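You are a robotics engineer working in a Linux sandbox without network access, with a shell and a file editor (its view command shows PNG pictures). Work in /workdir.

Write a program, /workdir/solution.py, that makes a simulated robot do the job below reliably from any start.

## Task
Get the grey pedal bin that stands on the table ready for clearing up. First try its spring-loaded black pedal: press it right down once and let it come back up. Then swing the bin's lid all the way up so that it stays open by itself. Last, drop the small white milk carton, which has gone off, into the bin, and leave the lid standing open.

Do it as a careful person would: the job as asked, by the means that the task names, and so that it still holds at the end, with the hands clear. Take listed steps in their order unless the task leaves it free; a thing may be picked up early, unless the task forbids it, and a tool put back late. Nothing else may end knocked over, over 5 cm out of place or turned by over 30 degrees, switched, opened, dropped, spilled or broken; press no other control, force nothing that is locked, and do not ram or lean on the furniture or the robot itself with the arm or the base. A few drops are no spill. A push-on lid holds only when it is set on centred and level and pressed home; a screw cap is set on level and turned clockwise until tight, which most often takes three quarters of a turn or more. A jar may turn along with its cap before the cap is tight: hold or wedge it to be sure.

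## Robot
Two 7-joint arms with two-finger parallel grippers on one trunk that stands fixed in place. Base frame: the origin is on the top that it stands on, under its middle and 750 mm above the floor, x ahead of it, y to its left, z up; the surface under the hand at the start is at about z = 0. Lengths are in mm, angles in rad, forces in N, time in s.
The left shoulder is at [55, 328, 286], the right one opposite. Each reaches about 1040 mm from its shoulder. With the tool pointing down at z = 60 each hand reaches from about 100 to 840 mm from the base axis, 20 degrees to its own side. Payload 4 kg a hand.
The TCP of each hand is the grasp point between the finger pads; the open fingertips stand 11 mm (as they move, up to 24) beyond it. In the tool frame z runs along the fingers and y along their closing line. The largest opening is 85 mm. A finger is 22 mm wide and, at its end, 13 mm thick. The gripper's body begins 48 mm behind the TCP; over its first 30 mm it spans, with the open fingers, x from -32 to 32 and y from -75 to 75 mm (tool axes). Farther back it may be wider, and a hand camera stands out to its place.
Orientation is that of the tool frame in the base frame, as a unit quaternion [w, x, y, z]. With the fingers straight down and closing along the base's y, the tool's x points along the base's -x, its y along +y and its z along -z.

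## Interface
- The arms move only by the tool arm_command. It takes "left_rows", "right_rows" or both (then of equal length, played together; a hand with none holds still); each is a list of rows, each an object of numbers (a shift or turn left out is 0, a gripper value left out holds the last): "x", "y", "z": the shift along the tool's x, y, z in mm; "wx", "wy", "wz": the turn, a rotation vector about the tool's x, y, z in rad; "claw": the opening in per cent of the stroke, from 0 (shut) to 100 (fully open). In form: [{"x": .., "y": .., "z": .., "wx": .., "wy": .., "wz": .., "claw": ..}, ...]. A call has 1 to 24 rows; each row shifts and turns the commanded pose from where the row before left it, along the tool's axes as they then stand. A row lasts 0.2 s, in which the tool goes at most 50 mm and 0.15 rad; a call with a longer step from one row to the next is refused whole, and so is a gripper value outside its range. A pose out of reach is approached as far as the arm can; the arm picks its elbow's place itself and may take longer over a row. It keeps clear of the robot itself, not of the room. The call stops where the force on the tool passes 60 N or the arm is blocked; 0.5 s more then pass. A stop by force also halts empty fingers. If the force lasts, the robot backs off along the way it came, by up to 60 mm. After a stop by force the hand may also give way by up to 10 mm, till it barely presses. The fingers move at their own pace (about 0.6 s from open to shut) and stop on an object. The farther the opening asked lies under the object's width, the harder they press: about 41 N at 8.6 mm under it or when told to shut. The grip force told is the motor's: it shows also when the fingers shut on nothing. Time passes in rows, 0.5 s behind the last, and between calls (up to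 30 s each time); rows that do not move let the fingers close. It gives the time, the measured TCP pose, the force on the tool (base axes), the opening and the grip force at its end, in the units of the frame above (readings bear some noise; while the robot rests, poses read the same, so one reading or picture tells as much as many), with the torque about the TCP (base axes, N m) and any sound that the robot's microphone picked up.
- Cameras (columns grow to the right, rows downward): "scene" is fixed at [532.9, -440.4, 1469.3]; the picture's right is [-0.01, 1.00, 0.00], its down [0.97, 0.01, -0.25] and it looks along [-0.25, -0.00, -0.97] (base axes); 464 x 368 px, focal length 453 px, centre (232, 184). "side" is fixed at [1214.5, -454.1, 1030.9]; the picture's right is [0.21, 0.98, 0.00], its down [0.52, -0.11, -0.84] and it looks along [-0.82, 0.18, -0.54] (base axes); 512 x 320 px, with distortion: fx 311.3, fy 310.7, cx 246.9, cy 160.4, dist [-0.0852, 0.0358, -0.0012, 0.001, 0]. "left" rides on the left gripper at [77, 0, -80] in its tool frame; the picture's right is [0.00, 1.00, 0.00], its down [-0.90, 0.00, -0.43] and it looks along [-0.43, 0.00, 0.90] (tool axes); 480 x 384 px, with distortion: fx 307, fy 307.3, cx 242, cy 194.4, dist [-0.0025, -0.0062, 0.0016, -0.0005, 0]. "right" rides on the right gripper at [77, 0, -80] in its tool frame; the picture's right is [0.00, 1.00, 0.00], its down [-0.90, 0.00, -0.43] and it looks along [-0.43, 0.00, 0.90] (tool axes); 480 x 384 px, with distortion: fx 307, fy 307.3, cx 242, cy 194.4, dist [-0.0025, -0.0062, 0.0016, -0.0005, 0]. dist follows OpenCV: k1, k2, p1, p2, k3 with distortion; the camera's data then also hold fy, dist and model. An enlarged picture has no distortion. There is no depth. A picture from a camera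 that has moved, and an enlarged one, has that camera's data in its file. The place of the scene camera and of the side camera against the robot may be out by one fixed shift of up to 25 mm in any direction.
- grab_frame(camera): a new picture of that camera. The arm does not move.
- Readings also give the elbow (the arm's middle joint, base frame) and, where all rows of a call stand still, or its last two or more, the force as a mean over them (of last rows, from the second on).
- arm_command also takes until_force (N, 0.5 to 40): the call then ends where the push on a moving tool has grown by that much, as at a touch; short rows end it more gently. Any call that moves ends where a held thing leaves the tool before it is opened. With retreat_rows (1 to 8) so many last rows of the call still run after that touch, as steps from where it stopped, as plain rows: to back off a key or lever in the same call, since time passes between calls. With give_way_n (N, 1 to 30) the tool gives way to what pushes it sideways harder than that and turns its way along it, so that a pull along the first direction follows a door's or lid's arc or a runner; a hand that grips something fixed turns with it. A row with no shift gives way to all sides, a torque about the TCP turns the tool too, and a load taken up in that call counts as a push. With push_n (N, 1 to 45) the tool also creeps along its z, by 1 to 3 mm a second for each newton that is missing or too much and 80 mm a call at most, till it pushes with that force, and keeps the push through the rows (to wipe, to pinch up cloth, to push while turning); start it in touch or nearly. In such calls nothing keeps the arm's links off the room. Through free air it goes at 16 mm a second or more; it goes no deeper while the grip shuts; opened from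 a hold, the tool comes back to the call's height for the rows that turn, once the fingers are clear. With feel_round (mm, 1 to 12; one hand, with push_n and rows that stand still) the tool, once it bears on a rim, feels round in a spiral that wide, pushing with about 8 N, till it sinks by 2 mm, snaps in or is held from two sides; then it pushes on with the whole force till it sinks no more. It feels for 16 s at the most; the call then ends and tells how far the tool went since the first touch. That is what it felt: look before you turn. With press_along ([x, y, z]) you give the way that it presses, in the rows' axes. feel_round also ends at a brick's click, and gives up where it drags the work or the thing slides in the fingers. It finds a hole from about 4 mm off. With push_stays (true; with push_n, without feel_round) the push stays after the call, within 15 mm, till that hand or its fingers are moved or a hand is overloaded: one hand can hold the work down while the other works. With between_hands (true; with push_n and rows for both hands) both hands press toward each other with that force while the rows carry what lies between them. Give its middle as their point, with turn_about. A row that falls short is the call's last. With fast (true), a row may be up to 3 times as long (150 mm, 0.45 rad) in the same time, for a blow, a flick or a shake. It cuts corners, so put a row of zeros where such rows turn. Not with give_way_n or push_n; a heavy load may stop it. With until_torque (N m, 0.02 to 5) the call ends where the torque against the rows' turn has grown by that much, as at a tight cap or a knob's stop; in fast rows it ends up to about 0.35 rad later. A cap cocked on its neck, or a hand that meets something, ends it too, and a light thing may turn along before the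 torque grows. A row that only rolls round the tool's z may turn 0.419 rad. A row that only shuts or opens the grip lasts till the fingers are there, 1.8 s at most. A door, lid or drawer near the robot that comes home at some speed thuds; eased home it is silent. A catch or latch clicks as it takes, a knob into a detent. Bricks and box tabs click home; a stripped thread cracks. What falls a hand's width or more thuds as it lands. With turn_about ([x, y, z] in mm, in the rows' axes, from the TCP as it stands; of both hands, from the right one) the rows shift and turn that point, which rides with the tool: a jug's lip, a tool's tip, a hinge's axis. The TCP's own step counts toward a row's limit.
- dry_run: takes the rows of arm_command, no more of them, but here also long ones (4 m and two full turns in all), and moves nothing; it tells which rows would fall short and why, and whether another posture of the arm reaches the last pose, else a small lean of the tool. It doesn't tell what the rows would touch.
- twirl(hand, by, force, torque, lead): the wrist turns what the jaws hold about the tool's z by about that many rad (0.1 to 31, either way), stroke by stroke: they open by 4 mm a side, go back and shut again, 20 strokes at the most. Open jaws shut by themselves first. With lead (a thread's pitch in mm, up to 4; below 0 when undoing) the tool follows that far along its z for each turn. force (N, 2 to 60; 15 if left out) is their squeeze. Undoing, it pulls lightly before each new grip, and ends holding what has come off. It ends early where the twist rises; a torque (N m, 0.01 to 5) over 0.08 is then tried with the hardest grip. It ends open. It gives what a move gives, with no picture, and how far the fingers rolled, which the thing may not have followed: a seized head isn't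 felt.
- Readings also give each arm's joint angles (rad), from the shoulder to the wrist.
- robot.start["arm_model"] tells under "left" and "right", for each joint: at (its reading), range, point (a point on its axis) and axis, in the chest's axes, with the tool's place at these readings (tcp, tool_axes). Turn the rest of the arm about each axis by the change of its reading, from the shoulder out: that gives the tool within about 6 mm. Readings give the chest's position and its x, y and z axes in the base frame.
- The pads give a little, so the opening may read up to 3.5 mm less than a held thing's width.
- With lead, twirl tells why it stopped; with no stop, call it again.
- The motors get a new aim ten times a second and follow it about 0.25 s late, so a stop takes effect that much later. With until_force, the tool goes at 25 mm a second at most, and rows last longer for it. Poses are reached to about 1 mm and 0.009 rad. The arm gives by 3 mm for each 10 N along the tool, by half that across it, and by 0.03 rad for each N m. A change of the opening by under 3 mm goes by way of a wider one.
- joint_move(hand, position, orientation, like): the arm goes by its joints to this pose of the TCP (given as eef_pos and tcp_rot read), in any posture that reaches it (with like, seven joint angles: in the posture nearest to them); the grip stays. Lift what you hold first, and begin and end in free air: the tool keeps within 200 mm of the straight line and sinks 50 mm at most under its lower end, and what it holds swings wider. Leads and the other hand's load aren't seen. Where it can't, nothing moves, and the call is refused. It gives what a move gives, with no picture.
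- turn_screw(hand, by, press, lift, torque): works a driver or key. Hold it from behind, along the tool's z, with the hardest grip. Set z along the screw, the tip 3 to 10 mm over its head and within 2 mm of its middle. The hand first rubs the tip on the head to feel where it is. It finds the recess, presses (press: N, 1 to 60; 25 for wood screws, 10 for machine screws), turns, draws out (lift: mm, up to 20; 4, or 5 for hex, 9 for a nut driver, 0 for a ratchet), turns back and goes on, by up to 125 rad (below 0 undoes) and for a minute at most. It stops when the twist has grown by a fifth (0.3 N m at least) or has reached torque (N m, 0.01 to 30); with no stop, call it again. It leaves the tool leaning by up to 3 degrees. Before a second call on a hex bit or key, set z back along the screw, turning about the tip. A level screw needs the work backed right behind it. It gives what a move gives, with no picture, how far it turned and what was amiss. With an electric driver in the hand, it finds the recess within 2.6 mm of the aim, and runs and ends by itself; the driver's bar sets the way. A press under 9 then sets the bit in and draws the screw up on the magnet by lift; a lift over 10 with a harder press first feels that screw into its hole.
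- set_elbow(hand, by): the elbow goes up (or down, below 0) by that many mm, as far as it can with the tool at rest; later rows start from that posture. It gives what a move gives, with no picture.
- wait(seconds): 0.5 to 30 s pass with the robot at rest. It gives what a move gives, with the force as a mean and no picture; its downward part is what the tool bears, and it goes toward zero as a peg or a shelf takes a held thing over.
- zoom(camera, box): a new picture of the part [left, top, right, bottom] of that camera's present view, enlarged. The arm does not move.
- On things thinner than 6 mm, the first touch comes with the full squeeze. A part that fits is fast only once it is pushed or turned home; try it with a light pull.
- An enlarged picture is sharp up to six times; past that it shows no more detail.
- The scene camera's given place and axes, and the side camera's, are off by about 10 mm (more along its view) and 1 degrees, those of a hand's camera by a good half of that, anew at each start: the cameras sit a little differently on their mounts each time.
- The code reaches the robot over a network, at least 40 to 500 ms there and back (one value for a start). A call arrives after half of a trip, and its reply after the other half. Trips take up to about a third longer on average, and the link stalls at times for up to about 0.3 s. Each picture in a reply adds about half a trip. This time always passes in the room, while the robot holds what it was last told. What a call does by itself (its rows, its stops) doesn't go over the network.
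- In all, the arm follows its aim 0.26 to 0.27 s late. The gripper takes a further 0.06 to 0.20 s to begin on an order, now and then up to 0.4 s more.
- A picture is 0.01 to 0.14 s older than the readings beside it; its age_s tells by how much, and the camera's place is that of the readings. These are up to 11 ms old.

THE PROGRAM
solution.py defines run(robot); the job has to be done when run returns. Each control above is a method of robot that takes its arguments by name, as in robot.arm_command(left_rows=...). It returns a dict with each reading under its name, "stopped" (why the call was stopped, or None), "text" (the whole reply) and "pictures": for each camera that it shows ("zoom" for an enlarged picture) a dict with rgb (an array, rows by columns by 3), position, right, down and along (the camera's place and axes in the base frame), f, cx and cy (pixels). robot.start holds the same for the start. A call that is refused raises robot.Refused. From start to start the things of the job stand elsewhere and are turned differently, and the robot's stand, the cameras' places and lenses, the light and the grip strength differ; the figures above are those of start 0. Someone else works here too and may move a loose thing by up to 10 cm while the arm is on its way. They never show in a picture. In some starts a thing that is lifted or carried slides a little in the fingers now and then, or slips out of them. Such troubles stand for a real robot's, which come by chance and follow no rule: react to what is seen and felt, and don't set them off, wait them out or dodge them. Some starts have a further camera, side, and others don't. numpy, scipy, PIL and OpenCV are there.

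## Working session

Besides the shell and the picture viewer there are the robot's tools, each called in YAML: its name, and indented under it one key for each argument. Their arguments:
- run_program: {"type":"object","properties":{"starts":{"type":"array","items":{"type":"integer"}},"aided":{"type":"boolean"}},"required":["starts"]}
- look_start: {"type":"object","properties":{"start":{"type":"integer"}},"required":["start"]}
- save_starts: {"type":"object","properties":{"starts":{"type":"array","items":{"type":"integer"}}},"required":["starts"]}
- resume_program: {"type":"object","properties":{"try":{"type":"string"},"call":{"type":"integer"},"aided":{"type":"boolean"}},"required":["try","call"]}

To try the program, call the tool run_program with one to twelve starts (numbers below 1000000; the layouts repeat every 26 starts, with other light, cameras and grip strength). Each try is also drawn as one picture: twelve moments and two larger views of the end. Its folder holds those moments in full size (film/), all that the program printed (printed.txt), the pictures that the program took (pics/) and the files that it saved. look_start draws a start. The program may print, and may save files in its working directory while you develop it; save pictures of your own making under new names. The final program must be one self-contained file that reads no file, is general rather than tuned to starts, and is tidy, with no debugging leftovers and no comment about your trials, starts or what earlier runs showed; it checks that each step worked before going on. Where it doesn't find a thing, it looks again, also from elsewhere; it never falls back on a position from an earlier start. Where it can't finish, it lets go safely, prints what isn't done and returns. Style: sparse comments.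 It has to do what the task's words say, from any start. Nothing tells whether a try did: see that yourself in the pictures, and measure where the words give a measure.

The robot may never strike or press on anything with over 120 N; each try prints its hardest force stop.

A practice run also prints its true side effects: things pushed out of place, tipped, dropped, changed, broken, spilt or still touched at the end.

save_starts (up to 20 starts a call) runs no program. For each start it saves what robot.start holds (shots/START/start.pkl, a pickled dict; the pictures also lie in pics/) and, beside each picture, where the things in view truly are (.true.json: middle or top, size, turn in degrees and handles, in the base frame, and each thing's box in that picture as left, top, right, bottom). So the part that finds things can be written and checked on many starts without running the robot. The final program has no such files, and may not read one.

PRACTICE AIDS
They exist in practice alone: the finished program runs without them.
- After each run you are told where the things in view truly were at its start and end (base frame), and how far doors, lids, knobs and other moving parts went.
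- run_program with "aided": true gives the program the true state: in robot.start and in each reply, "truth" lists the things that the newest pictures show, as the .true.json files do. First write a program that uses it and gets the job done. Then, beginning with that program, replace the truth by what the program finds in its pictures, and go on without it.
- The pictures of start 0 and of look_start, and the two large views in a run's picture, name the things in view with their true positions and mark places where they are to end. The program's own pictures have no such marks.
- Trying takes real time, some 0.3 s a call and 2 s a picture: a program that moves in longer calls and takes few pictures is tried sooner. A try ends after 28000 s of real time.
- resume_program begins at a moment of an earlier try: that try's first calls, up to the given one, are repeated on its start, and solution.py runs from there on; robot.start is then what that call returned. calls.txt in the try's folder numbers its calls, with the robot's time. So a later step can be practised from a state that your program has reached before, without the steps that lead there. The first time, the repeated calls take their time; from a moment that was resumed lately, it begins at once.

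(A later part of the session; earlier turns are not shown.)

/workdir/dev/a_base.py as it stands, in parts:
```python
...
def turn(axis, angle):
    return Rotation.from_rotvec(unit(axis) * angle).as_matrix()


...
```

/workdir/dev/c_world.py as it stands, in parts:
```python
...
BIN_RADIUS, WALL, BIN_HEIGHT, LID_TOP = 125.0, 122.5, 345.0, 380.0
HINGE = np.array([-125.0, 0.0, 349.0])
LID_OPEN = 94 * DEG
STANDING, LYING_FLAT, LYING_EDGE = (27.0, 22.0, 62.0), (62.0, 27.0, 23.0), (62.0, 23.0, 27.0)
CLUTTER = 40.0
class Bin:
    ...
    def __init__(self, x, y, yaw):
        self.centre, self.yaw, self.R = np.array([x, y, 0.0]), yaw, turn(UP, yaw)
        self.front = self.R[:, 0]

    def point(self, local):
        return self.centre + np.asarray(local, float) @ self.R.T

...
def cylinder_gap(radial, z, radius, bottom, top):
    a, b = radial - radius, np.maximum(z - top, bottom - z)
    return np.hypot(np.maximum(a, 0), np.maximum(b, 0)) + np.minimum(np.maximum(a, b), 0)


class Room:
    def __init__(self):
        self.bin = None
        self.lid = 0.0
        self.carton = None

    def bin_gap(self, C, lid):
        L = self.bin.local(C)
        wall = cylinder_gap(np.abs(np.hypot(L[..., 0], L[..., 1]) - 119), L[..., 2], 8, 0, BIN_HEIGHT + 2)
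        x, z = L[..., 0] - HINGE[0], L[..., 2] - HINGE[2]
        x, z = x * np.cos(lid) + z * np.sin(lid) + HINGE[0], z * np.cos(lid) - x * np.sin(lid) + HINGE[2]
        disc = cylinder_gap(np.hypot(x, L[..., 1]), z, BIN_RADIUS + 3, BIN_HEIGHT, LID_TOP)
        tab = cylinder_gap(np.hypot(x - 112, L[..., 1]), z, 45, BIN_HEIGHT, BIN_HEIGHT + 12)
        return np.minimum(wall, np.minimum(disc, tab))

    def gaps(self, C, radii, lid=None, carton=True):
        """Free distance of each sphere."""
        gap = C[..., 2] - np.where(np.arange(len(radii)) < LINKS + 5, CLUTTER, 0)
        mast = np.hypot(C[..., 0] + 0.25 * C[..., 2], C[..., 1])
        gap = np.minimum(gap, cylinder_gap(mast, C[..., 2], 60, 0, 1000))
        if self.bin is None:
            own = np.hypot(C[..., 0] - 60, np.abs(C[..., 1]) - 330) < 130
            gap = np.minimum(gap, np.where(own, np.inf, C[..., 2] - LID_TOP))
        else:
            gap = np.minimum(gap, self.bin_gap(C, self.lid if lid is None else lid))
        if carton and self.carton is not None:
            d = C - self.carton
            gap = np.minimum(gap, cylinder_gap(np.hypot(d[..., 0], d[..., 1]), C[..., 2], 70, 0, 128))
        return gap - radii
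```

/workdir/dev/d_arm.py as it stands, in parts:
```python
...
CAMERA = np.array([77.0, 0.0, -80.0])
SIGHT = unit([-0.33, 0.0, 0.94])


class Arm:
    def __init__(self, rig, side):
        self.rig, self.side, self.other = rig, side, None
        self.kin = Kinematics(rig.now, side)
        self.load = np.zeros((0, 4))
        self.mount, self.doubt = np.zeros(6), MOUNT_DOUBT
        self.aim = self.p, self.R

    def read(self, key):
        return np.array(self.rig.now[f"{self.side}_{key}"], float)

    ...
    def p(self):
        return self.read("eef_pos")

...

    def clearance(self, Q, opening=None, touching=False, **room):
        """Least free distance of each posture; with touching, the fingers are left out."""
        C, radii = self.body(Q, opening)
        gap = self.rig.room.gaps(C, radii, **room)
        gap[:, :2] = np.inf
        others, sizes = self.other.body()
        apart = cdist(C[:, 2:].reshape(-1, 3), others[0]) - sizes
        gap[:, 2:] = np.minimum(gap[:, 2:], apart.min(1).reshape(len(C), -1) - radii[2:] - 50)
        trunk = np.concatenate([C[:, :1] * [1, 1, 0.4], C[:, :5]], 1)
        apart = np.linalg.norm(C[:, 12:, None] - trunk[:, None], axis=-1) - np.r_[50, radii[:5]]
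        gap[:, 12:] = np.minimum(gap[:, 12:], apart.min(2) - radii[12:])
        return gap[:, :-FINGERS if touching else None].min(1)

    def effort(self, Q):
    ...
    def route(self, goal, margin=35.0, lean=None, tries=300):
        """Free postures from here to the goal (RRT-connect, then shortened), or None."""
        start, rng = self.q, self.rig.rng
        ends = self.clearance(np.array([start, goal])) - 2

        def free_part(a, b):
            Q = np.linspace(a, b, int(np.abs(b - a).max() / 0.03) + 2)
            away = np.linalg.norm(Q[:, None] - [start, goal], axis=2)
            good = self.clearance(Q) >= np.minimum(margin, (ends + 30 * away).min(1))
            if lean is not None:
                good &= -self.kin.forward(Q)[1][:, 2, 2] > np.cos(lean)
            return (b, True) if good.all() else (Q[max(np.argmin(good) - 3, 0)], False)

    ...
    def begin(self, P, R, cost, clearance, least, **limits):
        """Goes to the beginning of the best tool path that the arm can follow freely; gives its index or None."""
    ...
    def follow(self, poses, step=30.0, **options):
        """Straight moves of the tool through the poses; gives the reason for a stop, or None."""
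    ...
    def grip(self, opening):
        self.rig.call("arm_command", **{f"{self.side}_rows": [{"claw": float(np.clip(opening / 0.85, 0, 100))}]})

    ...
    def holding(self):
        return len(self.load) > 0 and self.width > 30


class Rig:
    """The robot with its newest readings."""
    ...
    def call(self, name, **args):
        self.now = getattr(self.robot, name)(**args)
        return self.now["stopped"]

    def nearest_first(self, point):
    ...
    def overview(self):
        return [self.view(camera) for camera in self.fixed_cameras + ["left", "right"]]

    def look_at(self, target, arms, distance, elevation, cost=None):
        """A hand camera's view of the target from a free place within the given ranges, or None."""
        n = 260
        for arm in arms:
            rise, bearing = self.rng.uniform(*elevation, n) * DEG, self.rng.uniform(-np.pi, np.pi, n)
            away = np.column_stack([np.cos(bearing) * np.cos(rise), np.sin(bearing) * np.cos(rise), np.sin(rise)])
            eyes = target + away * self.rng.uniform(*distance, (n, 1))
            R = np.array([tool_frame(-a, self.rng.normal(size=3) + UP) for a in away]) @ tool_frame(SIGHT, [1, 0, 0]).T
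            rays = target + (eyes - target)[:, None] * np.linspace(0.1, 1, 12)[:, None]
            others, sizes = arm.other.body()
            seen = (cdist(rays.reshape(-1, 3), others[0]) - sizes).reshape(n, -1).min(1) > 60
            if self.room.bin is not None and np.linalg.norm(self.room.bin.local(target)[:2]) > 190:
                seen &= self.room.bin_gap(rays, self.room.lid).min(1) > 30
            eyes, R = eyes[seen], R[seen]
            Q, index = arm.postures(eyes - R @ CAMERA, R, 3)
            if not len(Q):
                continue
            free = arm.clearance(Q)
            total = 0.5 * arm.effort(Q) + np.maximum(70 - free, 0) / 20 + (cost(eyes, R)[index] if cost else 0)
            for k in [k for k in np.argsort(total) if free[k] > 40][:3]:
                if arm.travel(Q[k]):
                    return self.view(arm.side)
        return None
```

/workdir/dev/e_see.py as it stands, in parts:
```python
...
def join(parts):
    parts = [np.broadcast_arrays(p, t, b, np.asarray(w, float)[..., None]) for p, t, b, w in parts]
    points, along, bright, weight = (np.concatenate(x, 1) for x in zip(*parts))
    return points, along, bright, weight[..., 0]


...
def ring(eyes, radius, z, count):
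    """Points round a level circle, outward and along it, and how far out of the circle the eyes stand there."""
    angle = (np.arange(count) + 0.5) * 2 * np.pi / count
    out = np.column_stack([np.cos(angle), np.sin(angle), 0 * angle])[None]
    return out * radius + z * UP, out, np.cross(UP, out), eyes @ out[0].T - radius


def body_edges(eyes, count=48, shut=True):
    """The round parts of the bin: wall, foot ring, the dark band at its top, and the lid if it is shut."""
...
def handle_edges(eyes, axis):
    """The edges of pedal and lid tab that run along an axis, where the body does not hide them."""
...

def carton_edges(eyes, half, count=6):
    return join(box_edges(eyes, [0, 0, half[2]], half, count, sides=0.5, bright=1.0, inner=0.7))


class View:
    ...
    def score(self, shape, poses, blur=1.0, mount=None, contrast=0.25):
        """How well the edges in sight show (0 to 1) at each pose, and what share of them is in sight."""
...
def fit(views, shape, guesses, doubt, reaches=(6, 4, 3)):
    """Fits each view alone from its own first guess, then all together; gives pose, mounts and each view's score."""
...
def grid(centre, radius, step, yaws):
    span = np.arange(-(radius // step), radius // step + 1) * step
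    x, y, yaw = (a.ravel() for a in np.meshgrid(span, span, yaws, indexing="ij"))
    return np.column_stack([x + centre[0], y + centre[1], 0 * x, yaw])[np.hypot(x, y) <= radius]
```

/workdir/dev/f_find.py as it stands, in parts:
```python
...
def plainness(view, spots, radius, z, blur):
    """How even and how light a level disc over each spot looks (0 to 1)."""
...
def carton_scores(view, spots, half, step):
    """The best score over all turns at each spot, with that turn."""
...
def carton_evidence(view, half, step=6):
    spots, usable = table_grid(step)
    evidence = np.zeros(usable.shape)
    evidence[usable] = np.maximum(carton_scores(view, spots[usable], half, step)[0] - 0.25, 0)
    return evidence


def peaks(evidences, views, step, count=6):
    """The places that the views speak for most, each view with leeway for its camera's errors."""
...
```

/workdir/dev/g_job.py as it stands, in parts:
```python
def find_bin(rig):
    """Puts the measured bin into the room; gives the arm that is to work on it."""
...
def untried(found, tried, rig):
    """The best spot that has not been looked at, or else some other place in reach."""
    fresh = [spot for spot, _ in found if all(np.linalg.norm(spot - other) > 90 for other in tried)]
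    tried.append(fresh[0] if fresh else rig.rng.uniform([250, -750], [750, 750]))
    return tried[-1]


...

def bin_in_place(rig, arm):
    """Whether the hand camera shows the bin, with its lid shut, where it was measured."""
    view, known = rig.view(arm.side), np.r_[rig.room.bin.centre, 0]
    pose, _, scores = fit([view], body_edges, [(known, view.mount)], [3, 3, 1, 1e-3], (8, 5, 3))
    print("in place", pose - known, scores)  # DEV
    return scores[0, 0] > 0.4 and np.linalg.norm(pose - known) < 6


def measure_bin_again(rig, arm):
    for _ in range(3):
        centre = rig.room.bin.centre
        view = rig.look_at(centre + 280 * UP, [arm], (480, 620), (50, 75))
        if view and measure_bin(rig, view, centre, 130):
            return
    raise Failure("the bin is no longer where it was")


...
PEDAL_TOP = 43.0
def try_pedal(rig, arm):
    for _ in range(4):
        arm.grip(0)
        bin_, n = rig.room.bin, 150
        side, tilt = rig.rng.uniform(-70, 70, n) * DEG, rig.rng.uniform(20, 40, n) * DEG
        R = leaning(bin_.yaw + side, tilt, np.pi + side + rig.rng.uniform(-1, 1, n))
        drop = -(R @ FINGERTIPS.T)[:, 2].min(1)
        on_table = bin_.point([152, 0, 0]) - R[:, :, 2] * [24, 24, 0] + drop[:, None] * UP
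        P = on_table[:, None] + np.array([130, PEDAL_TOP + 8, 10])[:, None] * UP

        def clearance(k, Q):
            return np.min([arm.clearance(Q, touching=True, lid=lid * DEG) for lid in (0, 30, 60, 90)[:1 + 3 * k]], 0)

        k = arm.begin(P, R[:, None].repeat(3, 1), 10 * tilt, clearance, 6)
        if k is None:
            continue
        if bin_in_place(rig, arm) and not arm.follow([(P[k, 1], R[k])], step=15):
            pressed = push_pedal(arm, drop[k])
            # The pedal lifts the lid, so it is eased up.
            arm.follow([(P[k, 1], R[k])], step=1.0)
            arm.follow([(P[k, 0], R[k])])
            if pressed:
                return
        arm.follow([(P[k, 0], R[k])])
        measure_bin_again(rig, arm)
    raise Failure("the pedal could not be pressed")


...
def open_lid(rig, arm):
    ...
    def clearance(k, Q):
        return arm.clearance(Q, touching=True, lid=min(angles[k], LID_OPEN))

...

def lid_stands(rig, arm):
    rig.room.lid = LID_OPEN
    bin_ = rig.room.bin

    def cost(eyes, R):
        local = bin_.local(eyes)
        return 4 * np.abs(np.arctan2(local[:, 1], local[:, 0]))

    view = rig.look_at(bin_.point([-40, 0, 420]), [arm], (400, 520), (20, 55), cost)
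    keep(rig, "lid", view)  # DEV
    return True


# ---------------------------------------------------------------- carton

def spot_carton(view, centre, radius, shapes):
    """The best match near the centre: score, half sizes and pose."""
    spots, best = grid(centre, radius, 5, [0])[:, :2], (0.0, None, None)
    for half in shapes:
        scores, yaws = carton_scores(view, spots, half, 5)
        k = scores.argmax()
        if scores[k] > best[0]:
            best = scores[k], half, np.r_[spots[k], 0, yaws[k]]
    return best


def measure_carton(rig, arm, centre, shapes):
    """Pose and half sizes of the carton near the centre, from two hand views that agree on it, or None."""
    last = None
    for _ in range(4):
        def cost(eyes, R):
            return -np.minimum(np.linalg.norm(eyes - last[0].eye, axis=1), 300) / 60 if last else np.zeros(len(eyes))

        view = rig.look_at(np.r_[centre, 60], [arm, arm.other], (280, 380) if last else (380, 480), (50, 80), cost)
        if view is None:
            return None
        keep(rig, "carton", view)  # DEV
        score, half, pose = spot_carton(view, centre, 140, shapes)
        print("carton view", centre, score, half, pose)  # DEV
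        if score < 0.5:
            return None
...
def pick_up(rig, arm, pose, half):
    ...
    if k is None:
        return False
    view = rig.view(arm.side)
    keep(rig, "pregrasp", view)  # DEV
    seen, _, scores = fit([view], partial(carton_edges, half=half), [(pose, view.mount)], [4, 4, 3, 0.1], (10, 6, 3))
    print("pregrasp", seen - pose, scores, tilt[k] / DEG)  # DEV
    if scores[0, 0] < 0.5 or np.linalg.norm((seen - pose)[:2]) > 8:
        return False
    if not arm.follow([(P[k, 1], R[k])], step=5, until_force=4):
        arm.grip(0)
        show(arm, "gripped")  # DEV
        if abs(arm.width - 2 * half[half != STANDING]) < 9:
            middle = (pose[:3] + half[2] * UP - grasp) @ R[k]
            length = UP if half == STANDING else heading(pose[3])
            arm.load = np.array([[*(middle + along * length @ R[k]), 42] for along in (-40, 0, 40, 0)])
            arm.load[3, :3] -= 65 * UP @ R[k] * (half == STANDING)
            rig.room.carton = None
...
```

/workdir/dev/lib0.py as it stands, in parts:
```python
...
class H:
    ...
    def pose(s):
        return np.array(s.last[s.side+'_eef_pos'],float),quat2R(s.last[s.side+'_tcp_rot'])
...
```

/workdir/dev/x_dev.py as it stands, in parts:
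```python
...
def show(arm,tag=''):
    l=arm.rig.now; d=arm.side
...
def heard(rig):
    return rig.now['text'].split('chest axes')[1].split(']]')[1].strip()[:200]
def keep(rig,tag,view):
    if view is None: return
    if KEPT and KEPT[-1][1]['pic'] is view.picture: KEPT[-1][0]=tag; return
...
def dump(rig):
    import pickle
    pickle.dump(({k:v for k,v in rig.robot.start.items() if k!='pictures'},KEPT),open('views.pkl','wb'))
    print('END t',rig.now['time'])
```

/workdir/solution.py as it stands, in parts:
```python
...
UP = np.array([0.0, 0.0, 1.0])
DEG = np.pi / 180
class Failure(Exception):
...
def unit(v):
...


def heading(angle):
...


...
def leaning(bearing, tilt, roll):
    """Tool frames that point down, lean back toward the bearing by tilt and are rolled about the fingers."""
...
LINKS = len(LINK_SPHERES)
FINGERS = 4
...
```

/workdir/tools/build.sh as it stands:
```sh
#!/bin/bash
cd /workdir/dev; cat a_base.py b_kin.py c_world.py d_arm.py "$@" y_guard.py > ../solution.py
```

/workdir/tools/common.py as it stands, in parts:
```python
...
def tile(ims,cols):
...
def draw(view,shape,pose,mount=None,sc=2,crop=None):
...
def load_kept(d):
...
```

View /workdir/view/a.png

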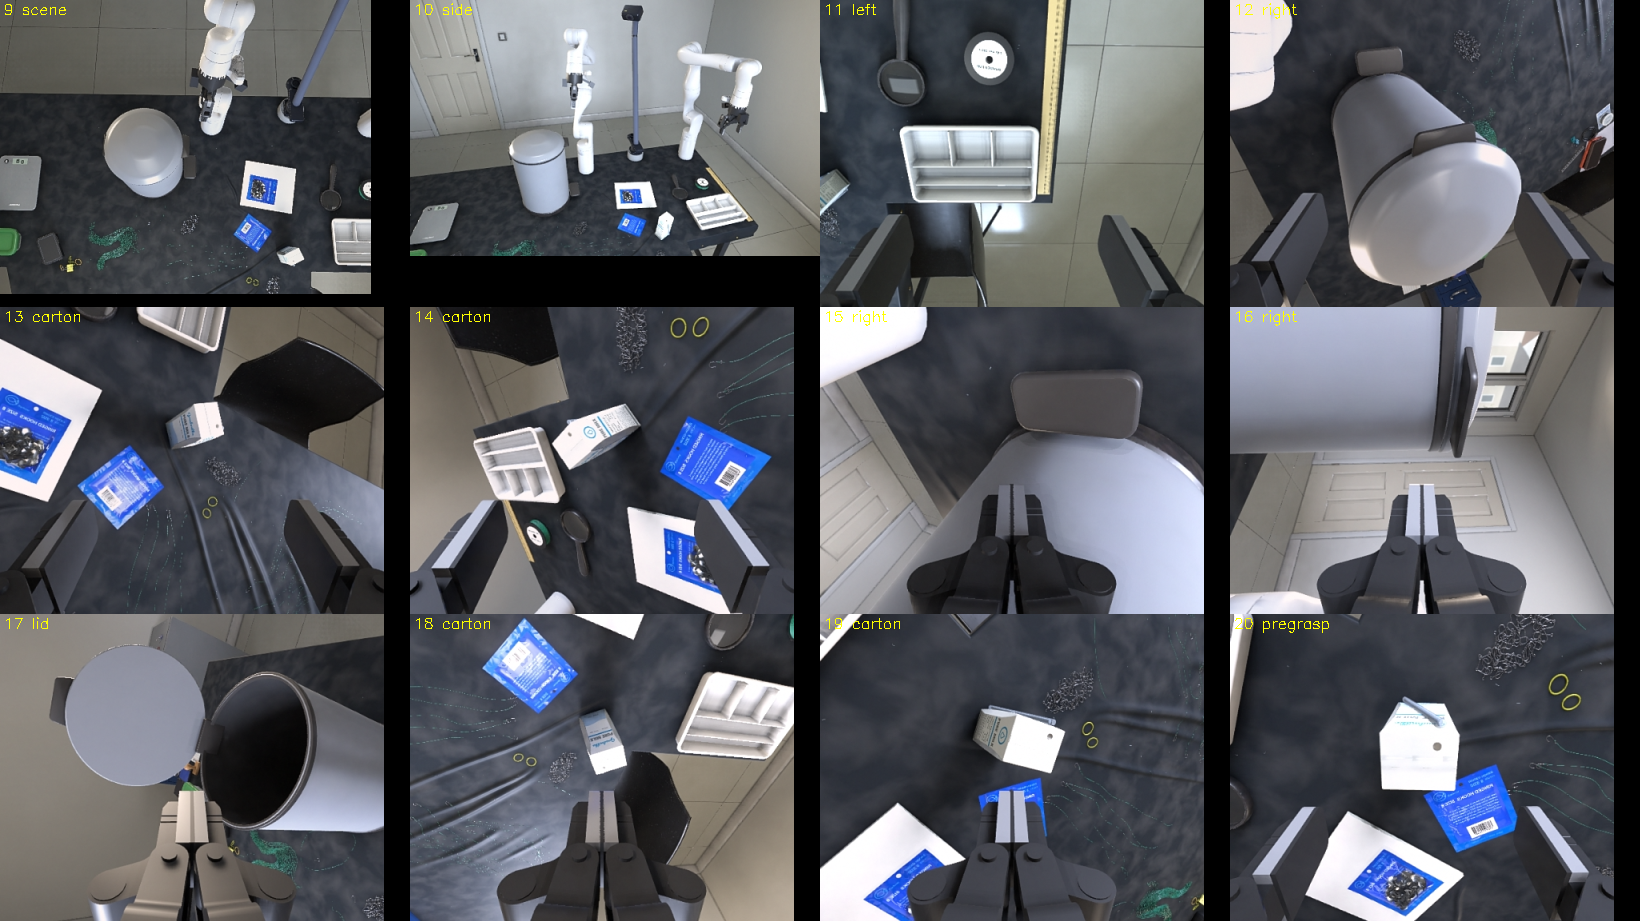

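```bash
cd /workdir; python3 - <<'E'
s=open('dev/e_see.py').read()
s=s.replace('''def carton_edges(''','''def raised_lid_edges(eyes):
    points, _, along, _ = ring(eyes, BIN_RADIUS, BIN_HEIGHT + 3, 48)
    raised = turn([0, -1, 0], LID_OPEN).T
    weight = (np.abs(points[..., 0]) < 0.92 * BIN_RADIUS) * np.ones((len(eyes), 1))
    return join([(HINGE + (points - HINGE) @ raised, along @ raised, 0.0, weight)])


def carton_edges(''')
open('dev/e_see.py','w').write(s)
E
cat > tools/t2.py <<'E'
exec(open('tools/common.py').read())
rig,V=load_kept('runs/011_start0'); ims=[]
for k in (17,12):
    v=V[k]; pose=np.r_[v.bin.centre,v.bin.yaw]
    print([v.score(raised_lid_edges,pose[None],b) for b in (1,2,3)], plainness(v,pose[None,:2],90,BIN_HEIGHT,1.0))
    ims.append(draw(v,raised_lid_edges,pose,sc=1.2))
for k in (15,16):
    v=V[k]; pose=np.r_[v.bin.centre,v.bin.yaw]; ims.append(draw(v,body_edges,pose,sc=1.2)); ims.append(draw(v,partial(handle_edges,axis=1),pose,sc=1.2))
    print([v.score(partial(handle_edges,axis=a),pose[None],b,None,0.15) for a in (0,1) for b in (2,4)])
cv2.imwrite('view/a.png',tile(ims,3))
E
timeout 100 python3 tools/t2.py
```

```text
[(array([0.72]), array([1.])), (array([0.65]), array([1.])), (array([0.61]), array([1.]))] [0.02]
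[(array([0.14]), array([0.14])), (array([0.22]), array([0.14])), (array([0.25]), array([0.14]))] [1.]
[(array([0.9]), array([0.67])), (array([0.9]), array([0.67])), (array([0.84]), array([1.])), (array([0.92]), array([1.]))]
[(array([0.77]), array([0.33])), (array([0.63]), array([0.33])), (array([0.]), array([0.])), (array([0.]), array([0.]))]
```

View /workdir/view/a.png

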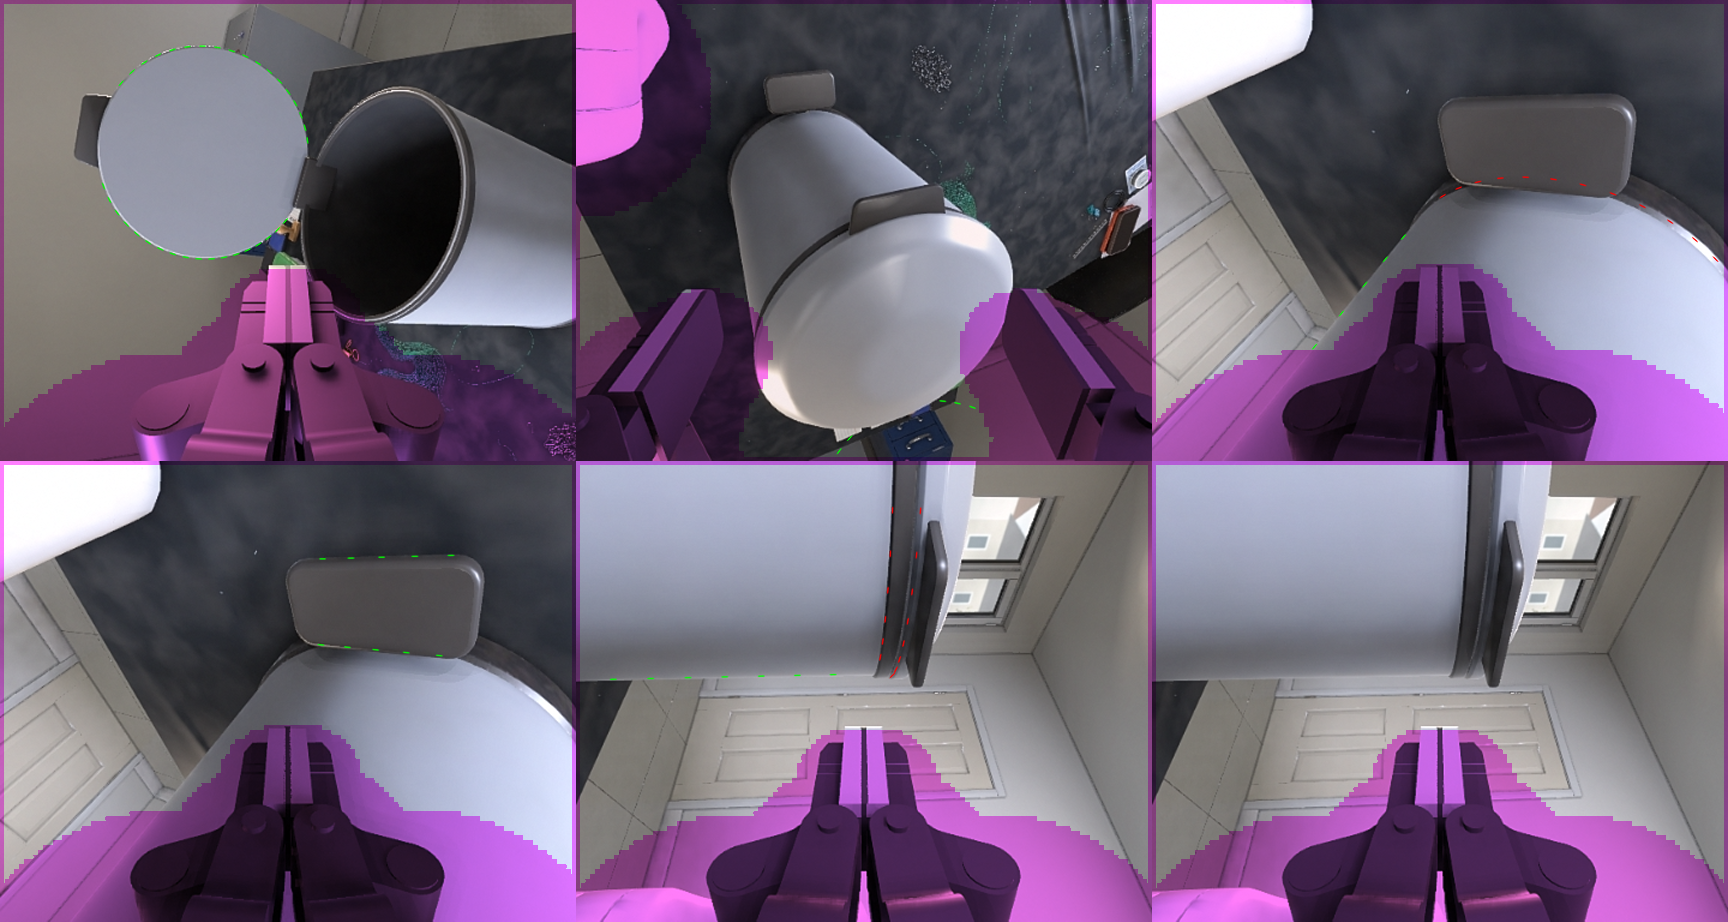

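```bash
cd /workdir; python3 - <<'E'
s=open('dev/c_world.py').read()
a=s.index('class Room:')
s=s[:a]+'''class Room:
    """What the arms keep clear of: the bin with its lid at any of the angles, and where the carton may stand."""

    def __init__(self):
        self.bin, self.lids = None, (0.0,)
        self.carton, self.spread = np.zeros(2), np.inf

    def bin_gap(self, C, lids=None):
        L = self.bin.local(C)
        gap = cylinder_gap(np.abs(np.hypot(L[..., 0], L[..., 1]) - 119), L[..., 2], 8, 0, BIN_HEIGHT + 2)
        for lid in lids or self.lids:
            x, y, z = np.moveaxis(HINGE + (L - HINGE) @ turn([0, -1, 0], lid), -1, 0)
            disc = cylinder_gap(np.hypot(x, y), z, BIN_RADIUS + 3, BIN_HEIGHT, LID_TOP)
            tab = cylinder_gap(np.hypot(x - 112, y), z, 45, BIN_HEIGHT, BIN_HEIGHT + 12)
            gap = np.minimum(gap, np.minimum(disc, tab))
        return gap

    def gaps(self, C, radii, lids=None, spread=np.inf):
        """Free distance of each sphere. As long as the bin is unknown, it may stand anywhere."""
        z = C[..., 2]
        gap = z - np.where(np.arange(len(radii)) < LINKS + 5, CLUTTER, 0)
        mast = np.hypot(C[..., 0] + 0.25 * z, C[..., 1])
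        gap = np.minimum(gap, cylinder_gap(mast, z, 60, 0, 1000))
        if self.bin is None:
            own = np.hypot(C[..., 0] - 60, np.abs(C[..., 1]) - 330) < 130
            gap = np.minimum(gap, np.where(own, np.inf, z - LID_TOP))
        else:
            gap = np.minimum(gap, self.bin_gap(C, lids))
        spread = min(spread, self.spread)
        if spread:
            gap = np.minimum(gap, cylinder_gap(np.linalg.norm(C[..., :2] - self.carton, axis=-1), z, spread, 0, 128))
        return gap - radii
'''
open('dev/c_world.py','w').write(s)

s=open('dev/d_arm.py').read()
s=s.replace('''    def clearance(self, Q, opening=None, touching=False, **room):
        """Least free distance of each posture; with touching, the fingers are left out."""
''','''    def gaps(self, Q, opening=None, **room):
        """For each posture, how far each sphere is from the room, the other arm and the arm itself."""
''')
s=s.replace('''        return gap[:, :-FINGERS if touching else None].min(1)
''','''        return gap

    def clearance(self, Q, touching=False, **options):
        return self.gaps(Q, **options)[:, :-FINGERS if touching else None].min(1)
''')
s=s.replace("ends = self.clearance(np.array([start, goal])) - 2","ends = self.gaps(np.array([start, goal])) - 2")
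s=s.replace("good = self.clearance(Q) >= np.minimum(margin, (ends + 30 * away).min(1))","good = (self.gaps(Q) >= np.minimum(margin, (ends + 30 * away[..., None]).min(1))).all(1)")
s=s.replace("self.room.bin_gap(rays, self.room.lid)","self.room.bin_gap(rays)")
s=s.replace('''        return len(self.load) > 0 and self.width > 30
''','''        return len(self.load) > 0
''')
s=s.replace("self.load = np.zeros((0, 4))","self.load, self.picked_at = NO_LOAD, None")
s=s.replace("SIGHT = unit([-0.33, 0.0, 0.94])\n","SIGHT = unit([-0.33, 0.0, 0.94])\nNO_LOAD = np.zeros((0, 4))\n")
s=s.replace('''        return self.now["stopped"]
''','''        stopped = self.now["stopped"]
        for arm in self.arms:
            if arm.holding and (not 30 < arm.width < 75 or "left the tool" in (stopped or "")):
                arm.load = NO_LOAD
        return stopped
''')
s=s.replace("[{\"claw\": float(np.clip(opening / 0.85, 0, 100))}]","[{\"claw\": float(np.clip(opening / 0.85, 0, 100))}]")
open('dev/d_arm.py','w').write(s)

s=open('dev/g_job.py').read()
a=s.index('def bin_in_place'); b=s.index('def measure_bin_again')
s=s[:a]+'''def bin_in_place(rig, arm):
    """Whether the hand camera shows the bin, with its lid shut, where it was measured."""
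    def shape(eyes):
        return join([body_edges(eyes, 96), handle_edges(eyes, 0), handle_edges(eyes, 1)])

    view = rig.view(arm.side)
    keep(rig, "inplace", view)  # DEV
    score = view.score(shape, rig.room.bin.pose[None], 4.0, contrast=0.15)[0][0]
    print("in place", score)  # DEV
    return score > 0.35


'''+s[b:]
s=s.replace('''        def clearance(k, Q):
            return np.min([arm.clearance(Q, touching=True, lid=lid * DEG) for lid in (0, 30, 60, 90)[:1 + 3 * k]], 0)
''','''        def clearance(_, Q):
            return arm.clearance(Q, touching=True, lids=tuple(np.arange(0, 91, 15) * DEG), spread=60)
''')
s=s.replace("np.array([130, PEDAL_TOP + 8, 10])","np.array([150, PEDAL_TOP + 8, 10])")
s=s.replace("not arm.follow([(P[k, 1], R[k])], step=15):","not arm.follow([(P[k, 1], R[k])], step=5, until_force=4):")
s=s.replace("lid=min(angles[k], LID_OPEN))","lids=(min(angles[k], LID_OPEN),))")
a=s.index('def lid_stands')
s=s[:a]+'''def lid_stands(rig, arm):
    """Looks from the front for the raised lid over the bin's dark mouth."""
    bin_ = rig.room.bin
    rig.room.lids = (0.0, LID_OPEN)

    def cost(eyes, _):
        local = bin_.local(eyes)
        return 4 * np.abs(np.arctan2(local[:, 1], local[:, 0]))

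    for _ in range(3):
        view = rig.look_at(bin_.point([-40, 0, 420]), [arm], (400, 520), (20, 55), cost)
        if view is None:
            continue
        keep(rig, "lid", view)  # DEV
        outline = max(view.score(raised_lid_edges, grid(bin_.centre, 8, 4, [bin_.yaw]), 2.0, contrast=0.15)[0])
        covered = plainness(view, bin_.centre[None, :2], 90, BIN_HEIGHT, 1.0)[0]
        print("lid", outline, covered)  # DEV
        if outline > 0.4 and covered < 0.3:
            rig.room.lids = (LID_OPEN,)
            return True
        if covered > 0.6:
            rig.room.lids = (0.0,)
            break
    return False


# ---------------------------------------------------------------- carton

def spot_carton(view, centre, radius, shapes):
    """The best match near the centre: score, half sizes and pose."""
    spots, best = grid(centre, radius, 5, [0])[:, :2], (0.0, None, None)
    for half in shapes:
        scores, yaws = carton_scores(view, spots, half, 5)
        k = scores.argmax()
        print("    ", half, "%.2f" % scores[k], spots[k], yaws[k] / DEG)  # DEV
        if scores[k] > best[0]:
            best = scores[k], half, np.r_[spots[k], 0, yaws[k]]
    return best


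def measure_carton(rig, arm, centre, shapes, radius=140):
    """Pose and half sizes of the carton near the centre, from two hand views that agree on it, or None."""
    last = None

    def cost(eyes, _):
        return -np.minimum(np.linalg.norm(eyes - last[0].eye, axis=1), 300) / 60 if last else np.zeros(len(eyes))

    for _ in range(4):
        distance = (280, 380) if last else (radius + 240, radius + 340)
        view = rig.look_at(np.r_[centre, 60], [arm, arm.other], distance, (50, 80), cost)
        if view is None:
            return None
        keep(rig, "carton", view)  # DEV
        score, half, pose = spot_carton(view, centre, 140 if last else radius, shapes)
        print("carton view", centre, score, half, pose)  # DEV
        if score < 0.5:
            return None
        centre = pose[:2]
        if last and np.linalg.norm(centre - last[1][:2]) < 30:
            guesses = [(np.r_[last[1][:3], pose[3]], last[0].mount), (pose, view.mount)]
            fitted, _, scores = fit([last[0], view], partial(carton_edges, half=half), guesses, [100, 100, 5, 0.5])
            print("carton fit", fitted, scores.ravel())  # DEV
            if scores[:, 0].min() > 0.55:
                rig.room.carton, rig.room.spread = fitted[:2], 170
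                return fitted, half
        last = view, pose
    return None


def find_carton(rig, arm, shapes, near=None, radius=140):
    """Looks for the carton near a place, if there is one, and then all over the table."""
    arm.grip(85)
    found = None if near is None else measure_carton(rig, arm, near, shapes, radius)
    views, evidences, tried = [], [], []
    for _ in range(6):
        if found:
            break
        rig.room.spread = np.inf
        views += rig.overview()
        evidences += [np.max([carton_evidence(view, half) for half in shapes], 0) for view in views[len(evidences):]]
        found = measure_carton(rig, arm, untried(peaks(evidences, views, 6), tried, rig), shapes)
    return found


def pick_up(rig, arm, pose, half):
    """Takes the carton from above by its two narrow sides and lifts it; tells whether the fingers met it."""
    n, standing = 120, half == STANDING
    tilt = rig.rng.uniform(-1, 1, n) ** 3 * 40 * DEG
    R = leaning(pose[3] + standing * np.pi / 2 + np.pi * rig.rng.integers(2, size=n), tilt, 0)
    middle = np.r_[pose[:2], max(pose[2], 0) + half[2]]
    grasp = middle + np.maximum(half[2] - 38 + 9 * np.abs(tilt), 2)[:, None] * UP
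    P = np.stack([grasp - 120 * R[:, :, 2], grasp, grasp + 110 * UP], 1)
    k = arm.begin(P, R[:, None].repeat(3, 1), 15 * np.abs(tilt), lambda _, Q: arm.clearance(Q, spread=0), 0)
    if k is None:
        return False
    view = rig.view(arm.side)
    keep(rig, "pregrasp", view)  # DEV
    seen, _, scores = fit([view], partial(carton_edges, half=half), [(pose, view.mount)], [4, 4, 3, 0.1], (10, 6, 3))
    print("pregrasp", seen - pose, scores, tilt[k] / DEG)  # DEV
    if scores[0, 0] < 0.45 or np.linalg.norm((seen - pose)[:2]) > 8:
        return False
    arm.follow([(P[k, 1], R[k])], step=5, until_force=4)
    show(arm, "down")  # DEV
    if np.linalg.norm(arm.p - P[k, 1]) < 10:
        arm.grip(0)
        show(arm, "gripped")  # DEV
        if 38 < arm.width < 68:
            # The last sphere leaves room for the carton to slide down in the fingers.
            length = UP if standing else heading(pose[3])
            centres = middle + np.array([40 * length, 0 * length, -40 * length, -(half[2] + 3) * UP])
            arm.load = np.column_stack([(centres - arm.p) @ arm.R, np.full(4, 42)])
            rig.room.spread = 0
            arm.follow([(P[k, 2], R[k])], step=12)
            arm.picked_at = arm.q
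            show(arm, "lifted")  # DEV
            return True
        arm.grip(85)
    arm.follow([(P[k, 0], R[k])], step=15)
    return False


def drop_in(rig, arm):
    """Lowers the held carton into the bin's mouth and lets go."""
    n, rng = 200, rig.rng
    tilt = rng.uniform(0, 1, n) ** 2 * 45 * DEG
    R = leaning(rng.uniform(-np.pi, np.pi, n), tilt, rng.uniform(-np.pi, np.pi, n))
    centred = rig.room.bin.point([10, 0, BIN_HEIGHT]) - R @ arm.load[1, :3]
    P = centred[:, None] + np.array([150, 60, -20])[:, None] * UP
    k = arm.begin(P, R[:, None].repeat(3, 1), 15 * tilt, lambda _, Q: arm.clearance(Q, opening=85), 15, lean=60 * DEG)
    if k is not None:
        show(arm, "over")  # DEV
        keep(rig, "over", rig.view(arm.side))  # DEV
        arm.follow([(P[k, 2], R[k])], step=5, until_force=8)
        show(arm, "lowered")  # DEV
        arm.grip(85)
        show(arm, "released")  # DEV
        arm.follow([(P[k, 0], R[k])], step=20)


def carton_in_bin(rig, arm):
    view = rig.look_at(rig.room.bin.point([0, 0, 200]), [arm], (380, 480), (78, 90))
    keep(rig, "inside", view)  # DEV
    return True


def bin_carton(rig, arm, near):
    shapes, radius = [STANDING], 140
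    for _ in range(8):
        found = find_carton(rig, arm, shapes, near, radius)
        if not found:
            raise Failure("the carton was not found")
        near, radius = found[0][:2], 140
        if not pick_up(rig, arm, *found):
            continue
        for _ in range(3):
            if arm.holding:
                drop_in(rig, arm)
        if arm.holding:
            raise Failure("the carton could not be brought over the bin")
        print("let go at", arm.p, rig.now["time"], heard(rig))  # DEV
        near, radius, shapes = arm.p[:2], 220, [STANDING, LYING_FLAT, LYING_EDGE]
        rig.room.spread = np.inf
        if np.linalg.norm(near - rig.room.bin.centre[:2]) < 120 and carton_in_bin(rig, arm):
            return
    raise Failure("the carton could not be put into the bin")


def run(robot):
    rig = Rig(robot)
    try:
        arm = find_bin(rig)
        found = find_carton(rig, arm, [STANDING])
        try_pedal(rig, arm)
        open_lid(rig, arm)
        bin_carton(rig, arm, found and found[0][:2])
        lid_stands(rig, arm)
    except (Failure, robot.Refused) as trouble:
        print("Not done:", trouble)
    dump(rig)  # DEV
'''
open('dev/g_job.py','w').write(s)
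s=open('dev/c_world.py').read()
s=s.replace("        self.front = self.R[:, 0]\n","        self.front, self.pose = self.R[:, 0], np.array([x, y, 0.0, yaw])\n")
open('dev/c_world.py','w').write(s)
s=open('dev/x_dev.py').read()
s=s.replace("""    print('END t',rig.now['time'])
""","""    print('END t',rig.now['time'])
    LOG.close()
import builtins as _b
LOG=open('log.txt','w') if __name__!='__main__' else None
def print(*a,**k):
    if LOG is None: return _b.print(*a,**k)
    _b.print(*a,file=LOG,flush=True)
    if str(a[0]).startswith(('Not done','END','Done','let go','DEV','REFUSED')): _b.print(*a)
""")
open('dev/x_dev.py','w').write(s)
E
tools/build.sh e_see.py f_find.py x_dev.py g_job.py; python3 -c "import ast;ast.parse(open('solution.py').read())"; wc solution.py; python3 -c "import pyflakes" 
```

```text
 1187  7015 55876 solution.pyTraceback (most recent call last):
  File "<string>", line 1, in <module>
    import pyflakes
ModuleNotFoundError: No module named 'pyflakes'
```

run_program:
  starts: [0,3,22]

```text
start 0: the program ran to its end; ended at 260 s after 122 calls; force stops 0; side effects: none; picture: runs/012_start0/film.png
truly, at the start (base frame, mm): pedal middle [250.0, -420.0, 39.0], turned to -0.0 degrees (shut 0.0, open 6.0); pedal bin lid middle [250.0, -569.0, 363.0], turned to -0.0 degrees (shut 0.0, open 94.0); milk carton middle [586.0, -48.0, 63.0], turned -155.0 degrees; spool of braid middle [330.0, 300.0, 11.0], turned -98.0 degrees; long wooden rule middle [410.0, 411.0, 2.0], turned 0.0 degrees; pedal bin middle [250.0, -570.0, 173.0], turned -180.0 degrees; sorting tray middle [530.0, 260.0, 18.0], turned -90.0 degrees; magnifying glass middle [320.0, 150.0, 9.0], turned -10.0 degrees; hook rig middle [555.0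, -364.0, 0.0]; hook pouch middle [333.0, -131.0, 11.0]; hook rig middle [575.0, -353.0, 0.0]; empty pouch middle [505.0, -168.0, 2.0]
truly, at the end (base frame, mm): pedal middle [250.0, -420.0, 39.0], turned to -0.0 degrees (shut 0.0, open 6.0); pedal bin lid middle [250.0, -718.0, 474.0], turned to 94.0 degrees (shut 0.0, open 94.0); milk carton middle [213.0, -598.0, 53.0], turned 120.0 degrees; spool of braid middle [330.0, 300.0, 11.0], turned -98.0 degrees; long wooden rule middle [410.0, 411.0, 2.0], turned 0.0 degrees; sorting tray middle [530.0, 260.0, 18.0], turned -90.0 degrees; magnifying glass middle [320.0, 150.0, 9.0], turned -10.0 degrees
truly, parts that move: pedal turns from 0 (shut) to 6 (open) degrees: -0 at the start, -0 to 6.5 on the way, -0 at the end; pedal bin lid turns from 0 (shut) to 94 (open) degrees: -0 at the start, -0 to 94 on the way, 94 at the end
let go at [585.4 -48.2 196.8] 165.7 stopped in row 10 (right hand): the held thing left the tool; the commanded pose is now the measured one
let go at [ 245.7 -554.2  517. ] 206.2 
END t 259.7

start 3: the program ran to its end; ended at 183 s after 98 calls; force stops 0; side effects: none; picture: runs/012_start3/film.png
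truly, at the start (base frame, mm): pedal middle [658.0, 615.0, 39.0], turned to -0.0 degrees (shut 0.0, open 6.0); pedal bin lid middle [552.0, 721.0, 363.0], turned to -0.0 degrees (shut 0.0, open 94.0); milk carton middle [663.0, 118.0, 63.0], turned 69.0 degrees; hook rig middle [430.0, 317.0, 0.0]; hook rig middle [406.0, 285.0, 0.0]; hook rig middle [437.0, 325.0, 0.0]; hook rig middle [475.0, 338.0, 0.0]; hook rig middle [482.0, 360.0, 0.0]; unsorted hook rig middle [302.0, -158.0, 0.0]
truly, at the end (base frame, mm): pedal middle [658.0, 615.0, 39.0], turned to -0.0 degrees (shut 0.0, open 6.0); pedal bin lid middle [447.0, 826.0, 474.0], turned to 94.0 degrees (shut 0.0, open 94.0); milk carton middle [597.0, 691.0, 53.0], turned -13.0 degrees; bin top [552.0, 721.0, 24.0], turned 45.0 degrees; unsorted hook rig middle [302.0, -158.0, 0.0]
truly, parts that move: pedal turns from 0 (shut) to 6 (open) degrees: -0 at the start, -0 to 6.5 on the way, -0 at the end; pedal bin lid turns from 0 (shut) to 94 (open) degrees: -0 at the start, -0 to 94 on the way, 94 at the end
let go at [552.1 710.7 519.9] 174.4 
END t 182.4

start 22: the program ran to its end; ended at 57 s after 30 calls; force stops 0; side effects: bin lid was not taken as far as it goes; picture: runs/012_start22/film.png
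truly, at the start (base frame, mm): pedal middle [250.0, -420.0, 39.0], turned to -0.0 degrees (shut 0.0, open 6.0); pedal bin lid middle [250.0, -569.0, 363.0], turned to -0.0 degrees (shut 0.0, open 94.0); milk carton middle [342.0, -303.0, 62.0], turned 139.0 degrees; spool of braid middle [330.0, 300.0, 11.0], turned -98.0 degrees; long wooden rule middle [410.0, 411.0, 2.0], turned 0.0 degrees; pedal bin middle [250.0, -570.0, 173.0], turned -180.0 degrees; sorting tray middle [530.0, 260.0, 18.0], turned -90.0 degrees; magnifying glass middle [320.0, 150.0, 9.0], turned -10.0 degrees; hook rig middle [555.0, -364.0, 0.0]; hook pouch middle [333.0, -131.0, 11.0]; hook rig middle [575.0, -353.0, 0.0]; empty pouch middle [505.0, -168.0, 2.0]
truly, at the end (base frame, mm): pedal middle [250.0, -420.0, 39.0], turned to -0.0 degrees (shut 0.0, open 6.0); pedal bin lid middle [250.0, -569.0, 363.0], turned to -0.0 degrees (shut 0.0, open 94.0); milk carton middle [342.0, -303.0, 62.0], turned 139.0 degrees; hook of the near heap middle [444.0, -393.0, 2.0], turned 70.0 degrees; hook of the near heap middle [459.0, -392.0, 2.0], turned -167.0 degrees; hook of the near heap middle [442.0, -408.0, 1.0], turned -30.0 degrees; hook of the near heap middle [453.0, -407.0, 3.0], turned -90.0 degrees; hook of the near heap middle [469.0, -393.0, 1.0], turned 12.0 degrees; hook of the near heap middle [457.0, -410.0, 1.0], turned -81.0 degrees; hook of the near heap middle [466.0, -404.0, 1.0], turned 83.0 degrees; hook of the near heap middle [465.0, -407.0, 1.0], turned -153.0 degrees; hook of the near heap middle [476.0, -400.0, 1.0], turned 99.0 degrees; hook of the near heap middle [450.0, -423.0, 1.0], turned -161.0 degrees; hook of the near heap middle [479.0, -402.0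, 1.0], turned 90.0 degrees; hook of the near heap middle [482.0, -400.0, 1.0], turned 96.0 degrees; hook of the near heap middle [471.0, -417.0, 2.0], turned 54.0 degrees
truly, parts that move: pedal turns from 0 (shut) to 6 (open) degrees: -0 at the start, -0 to -0 on the way, -0 at the end; pedal bin lid turns from 0 (shut) to 94 (open) degrees: -0 at the start, -0 to -0 on the way, -0 at the end
Not done: the pedal could not be pressed
END t 57.3
```

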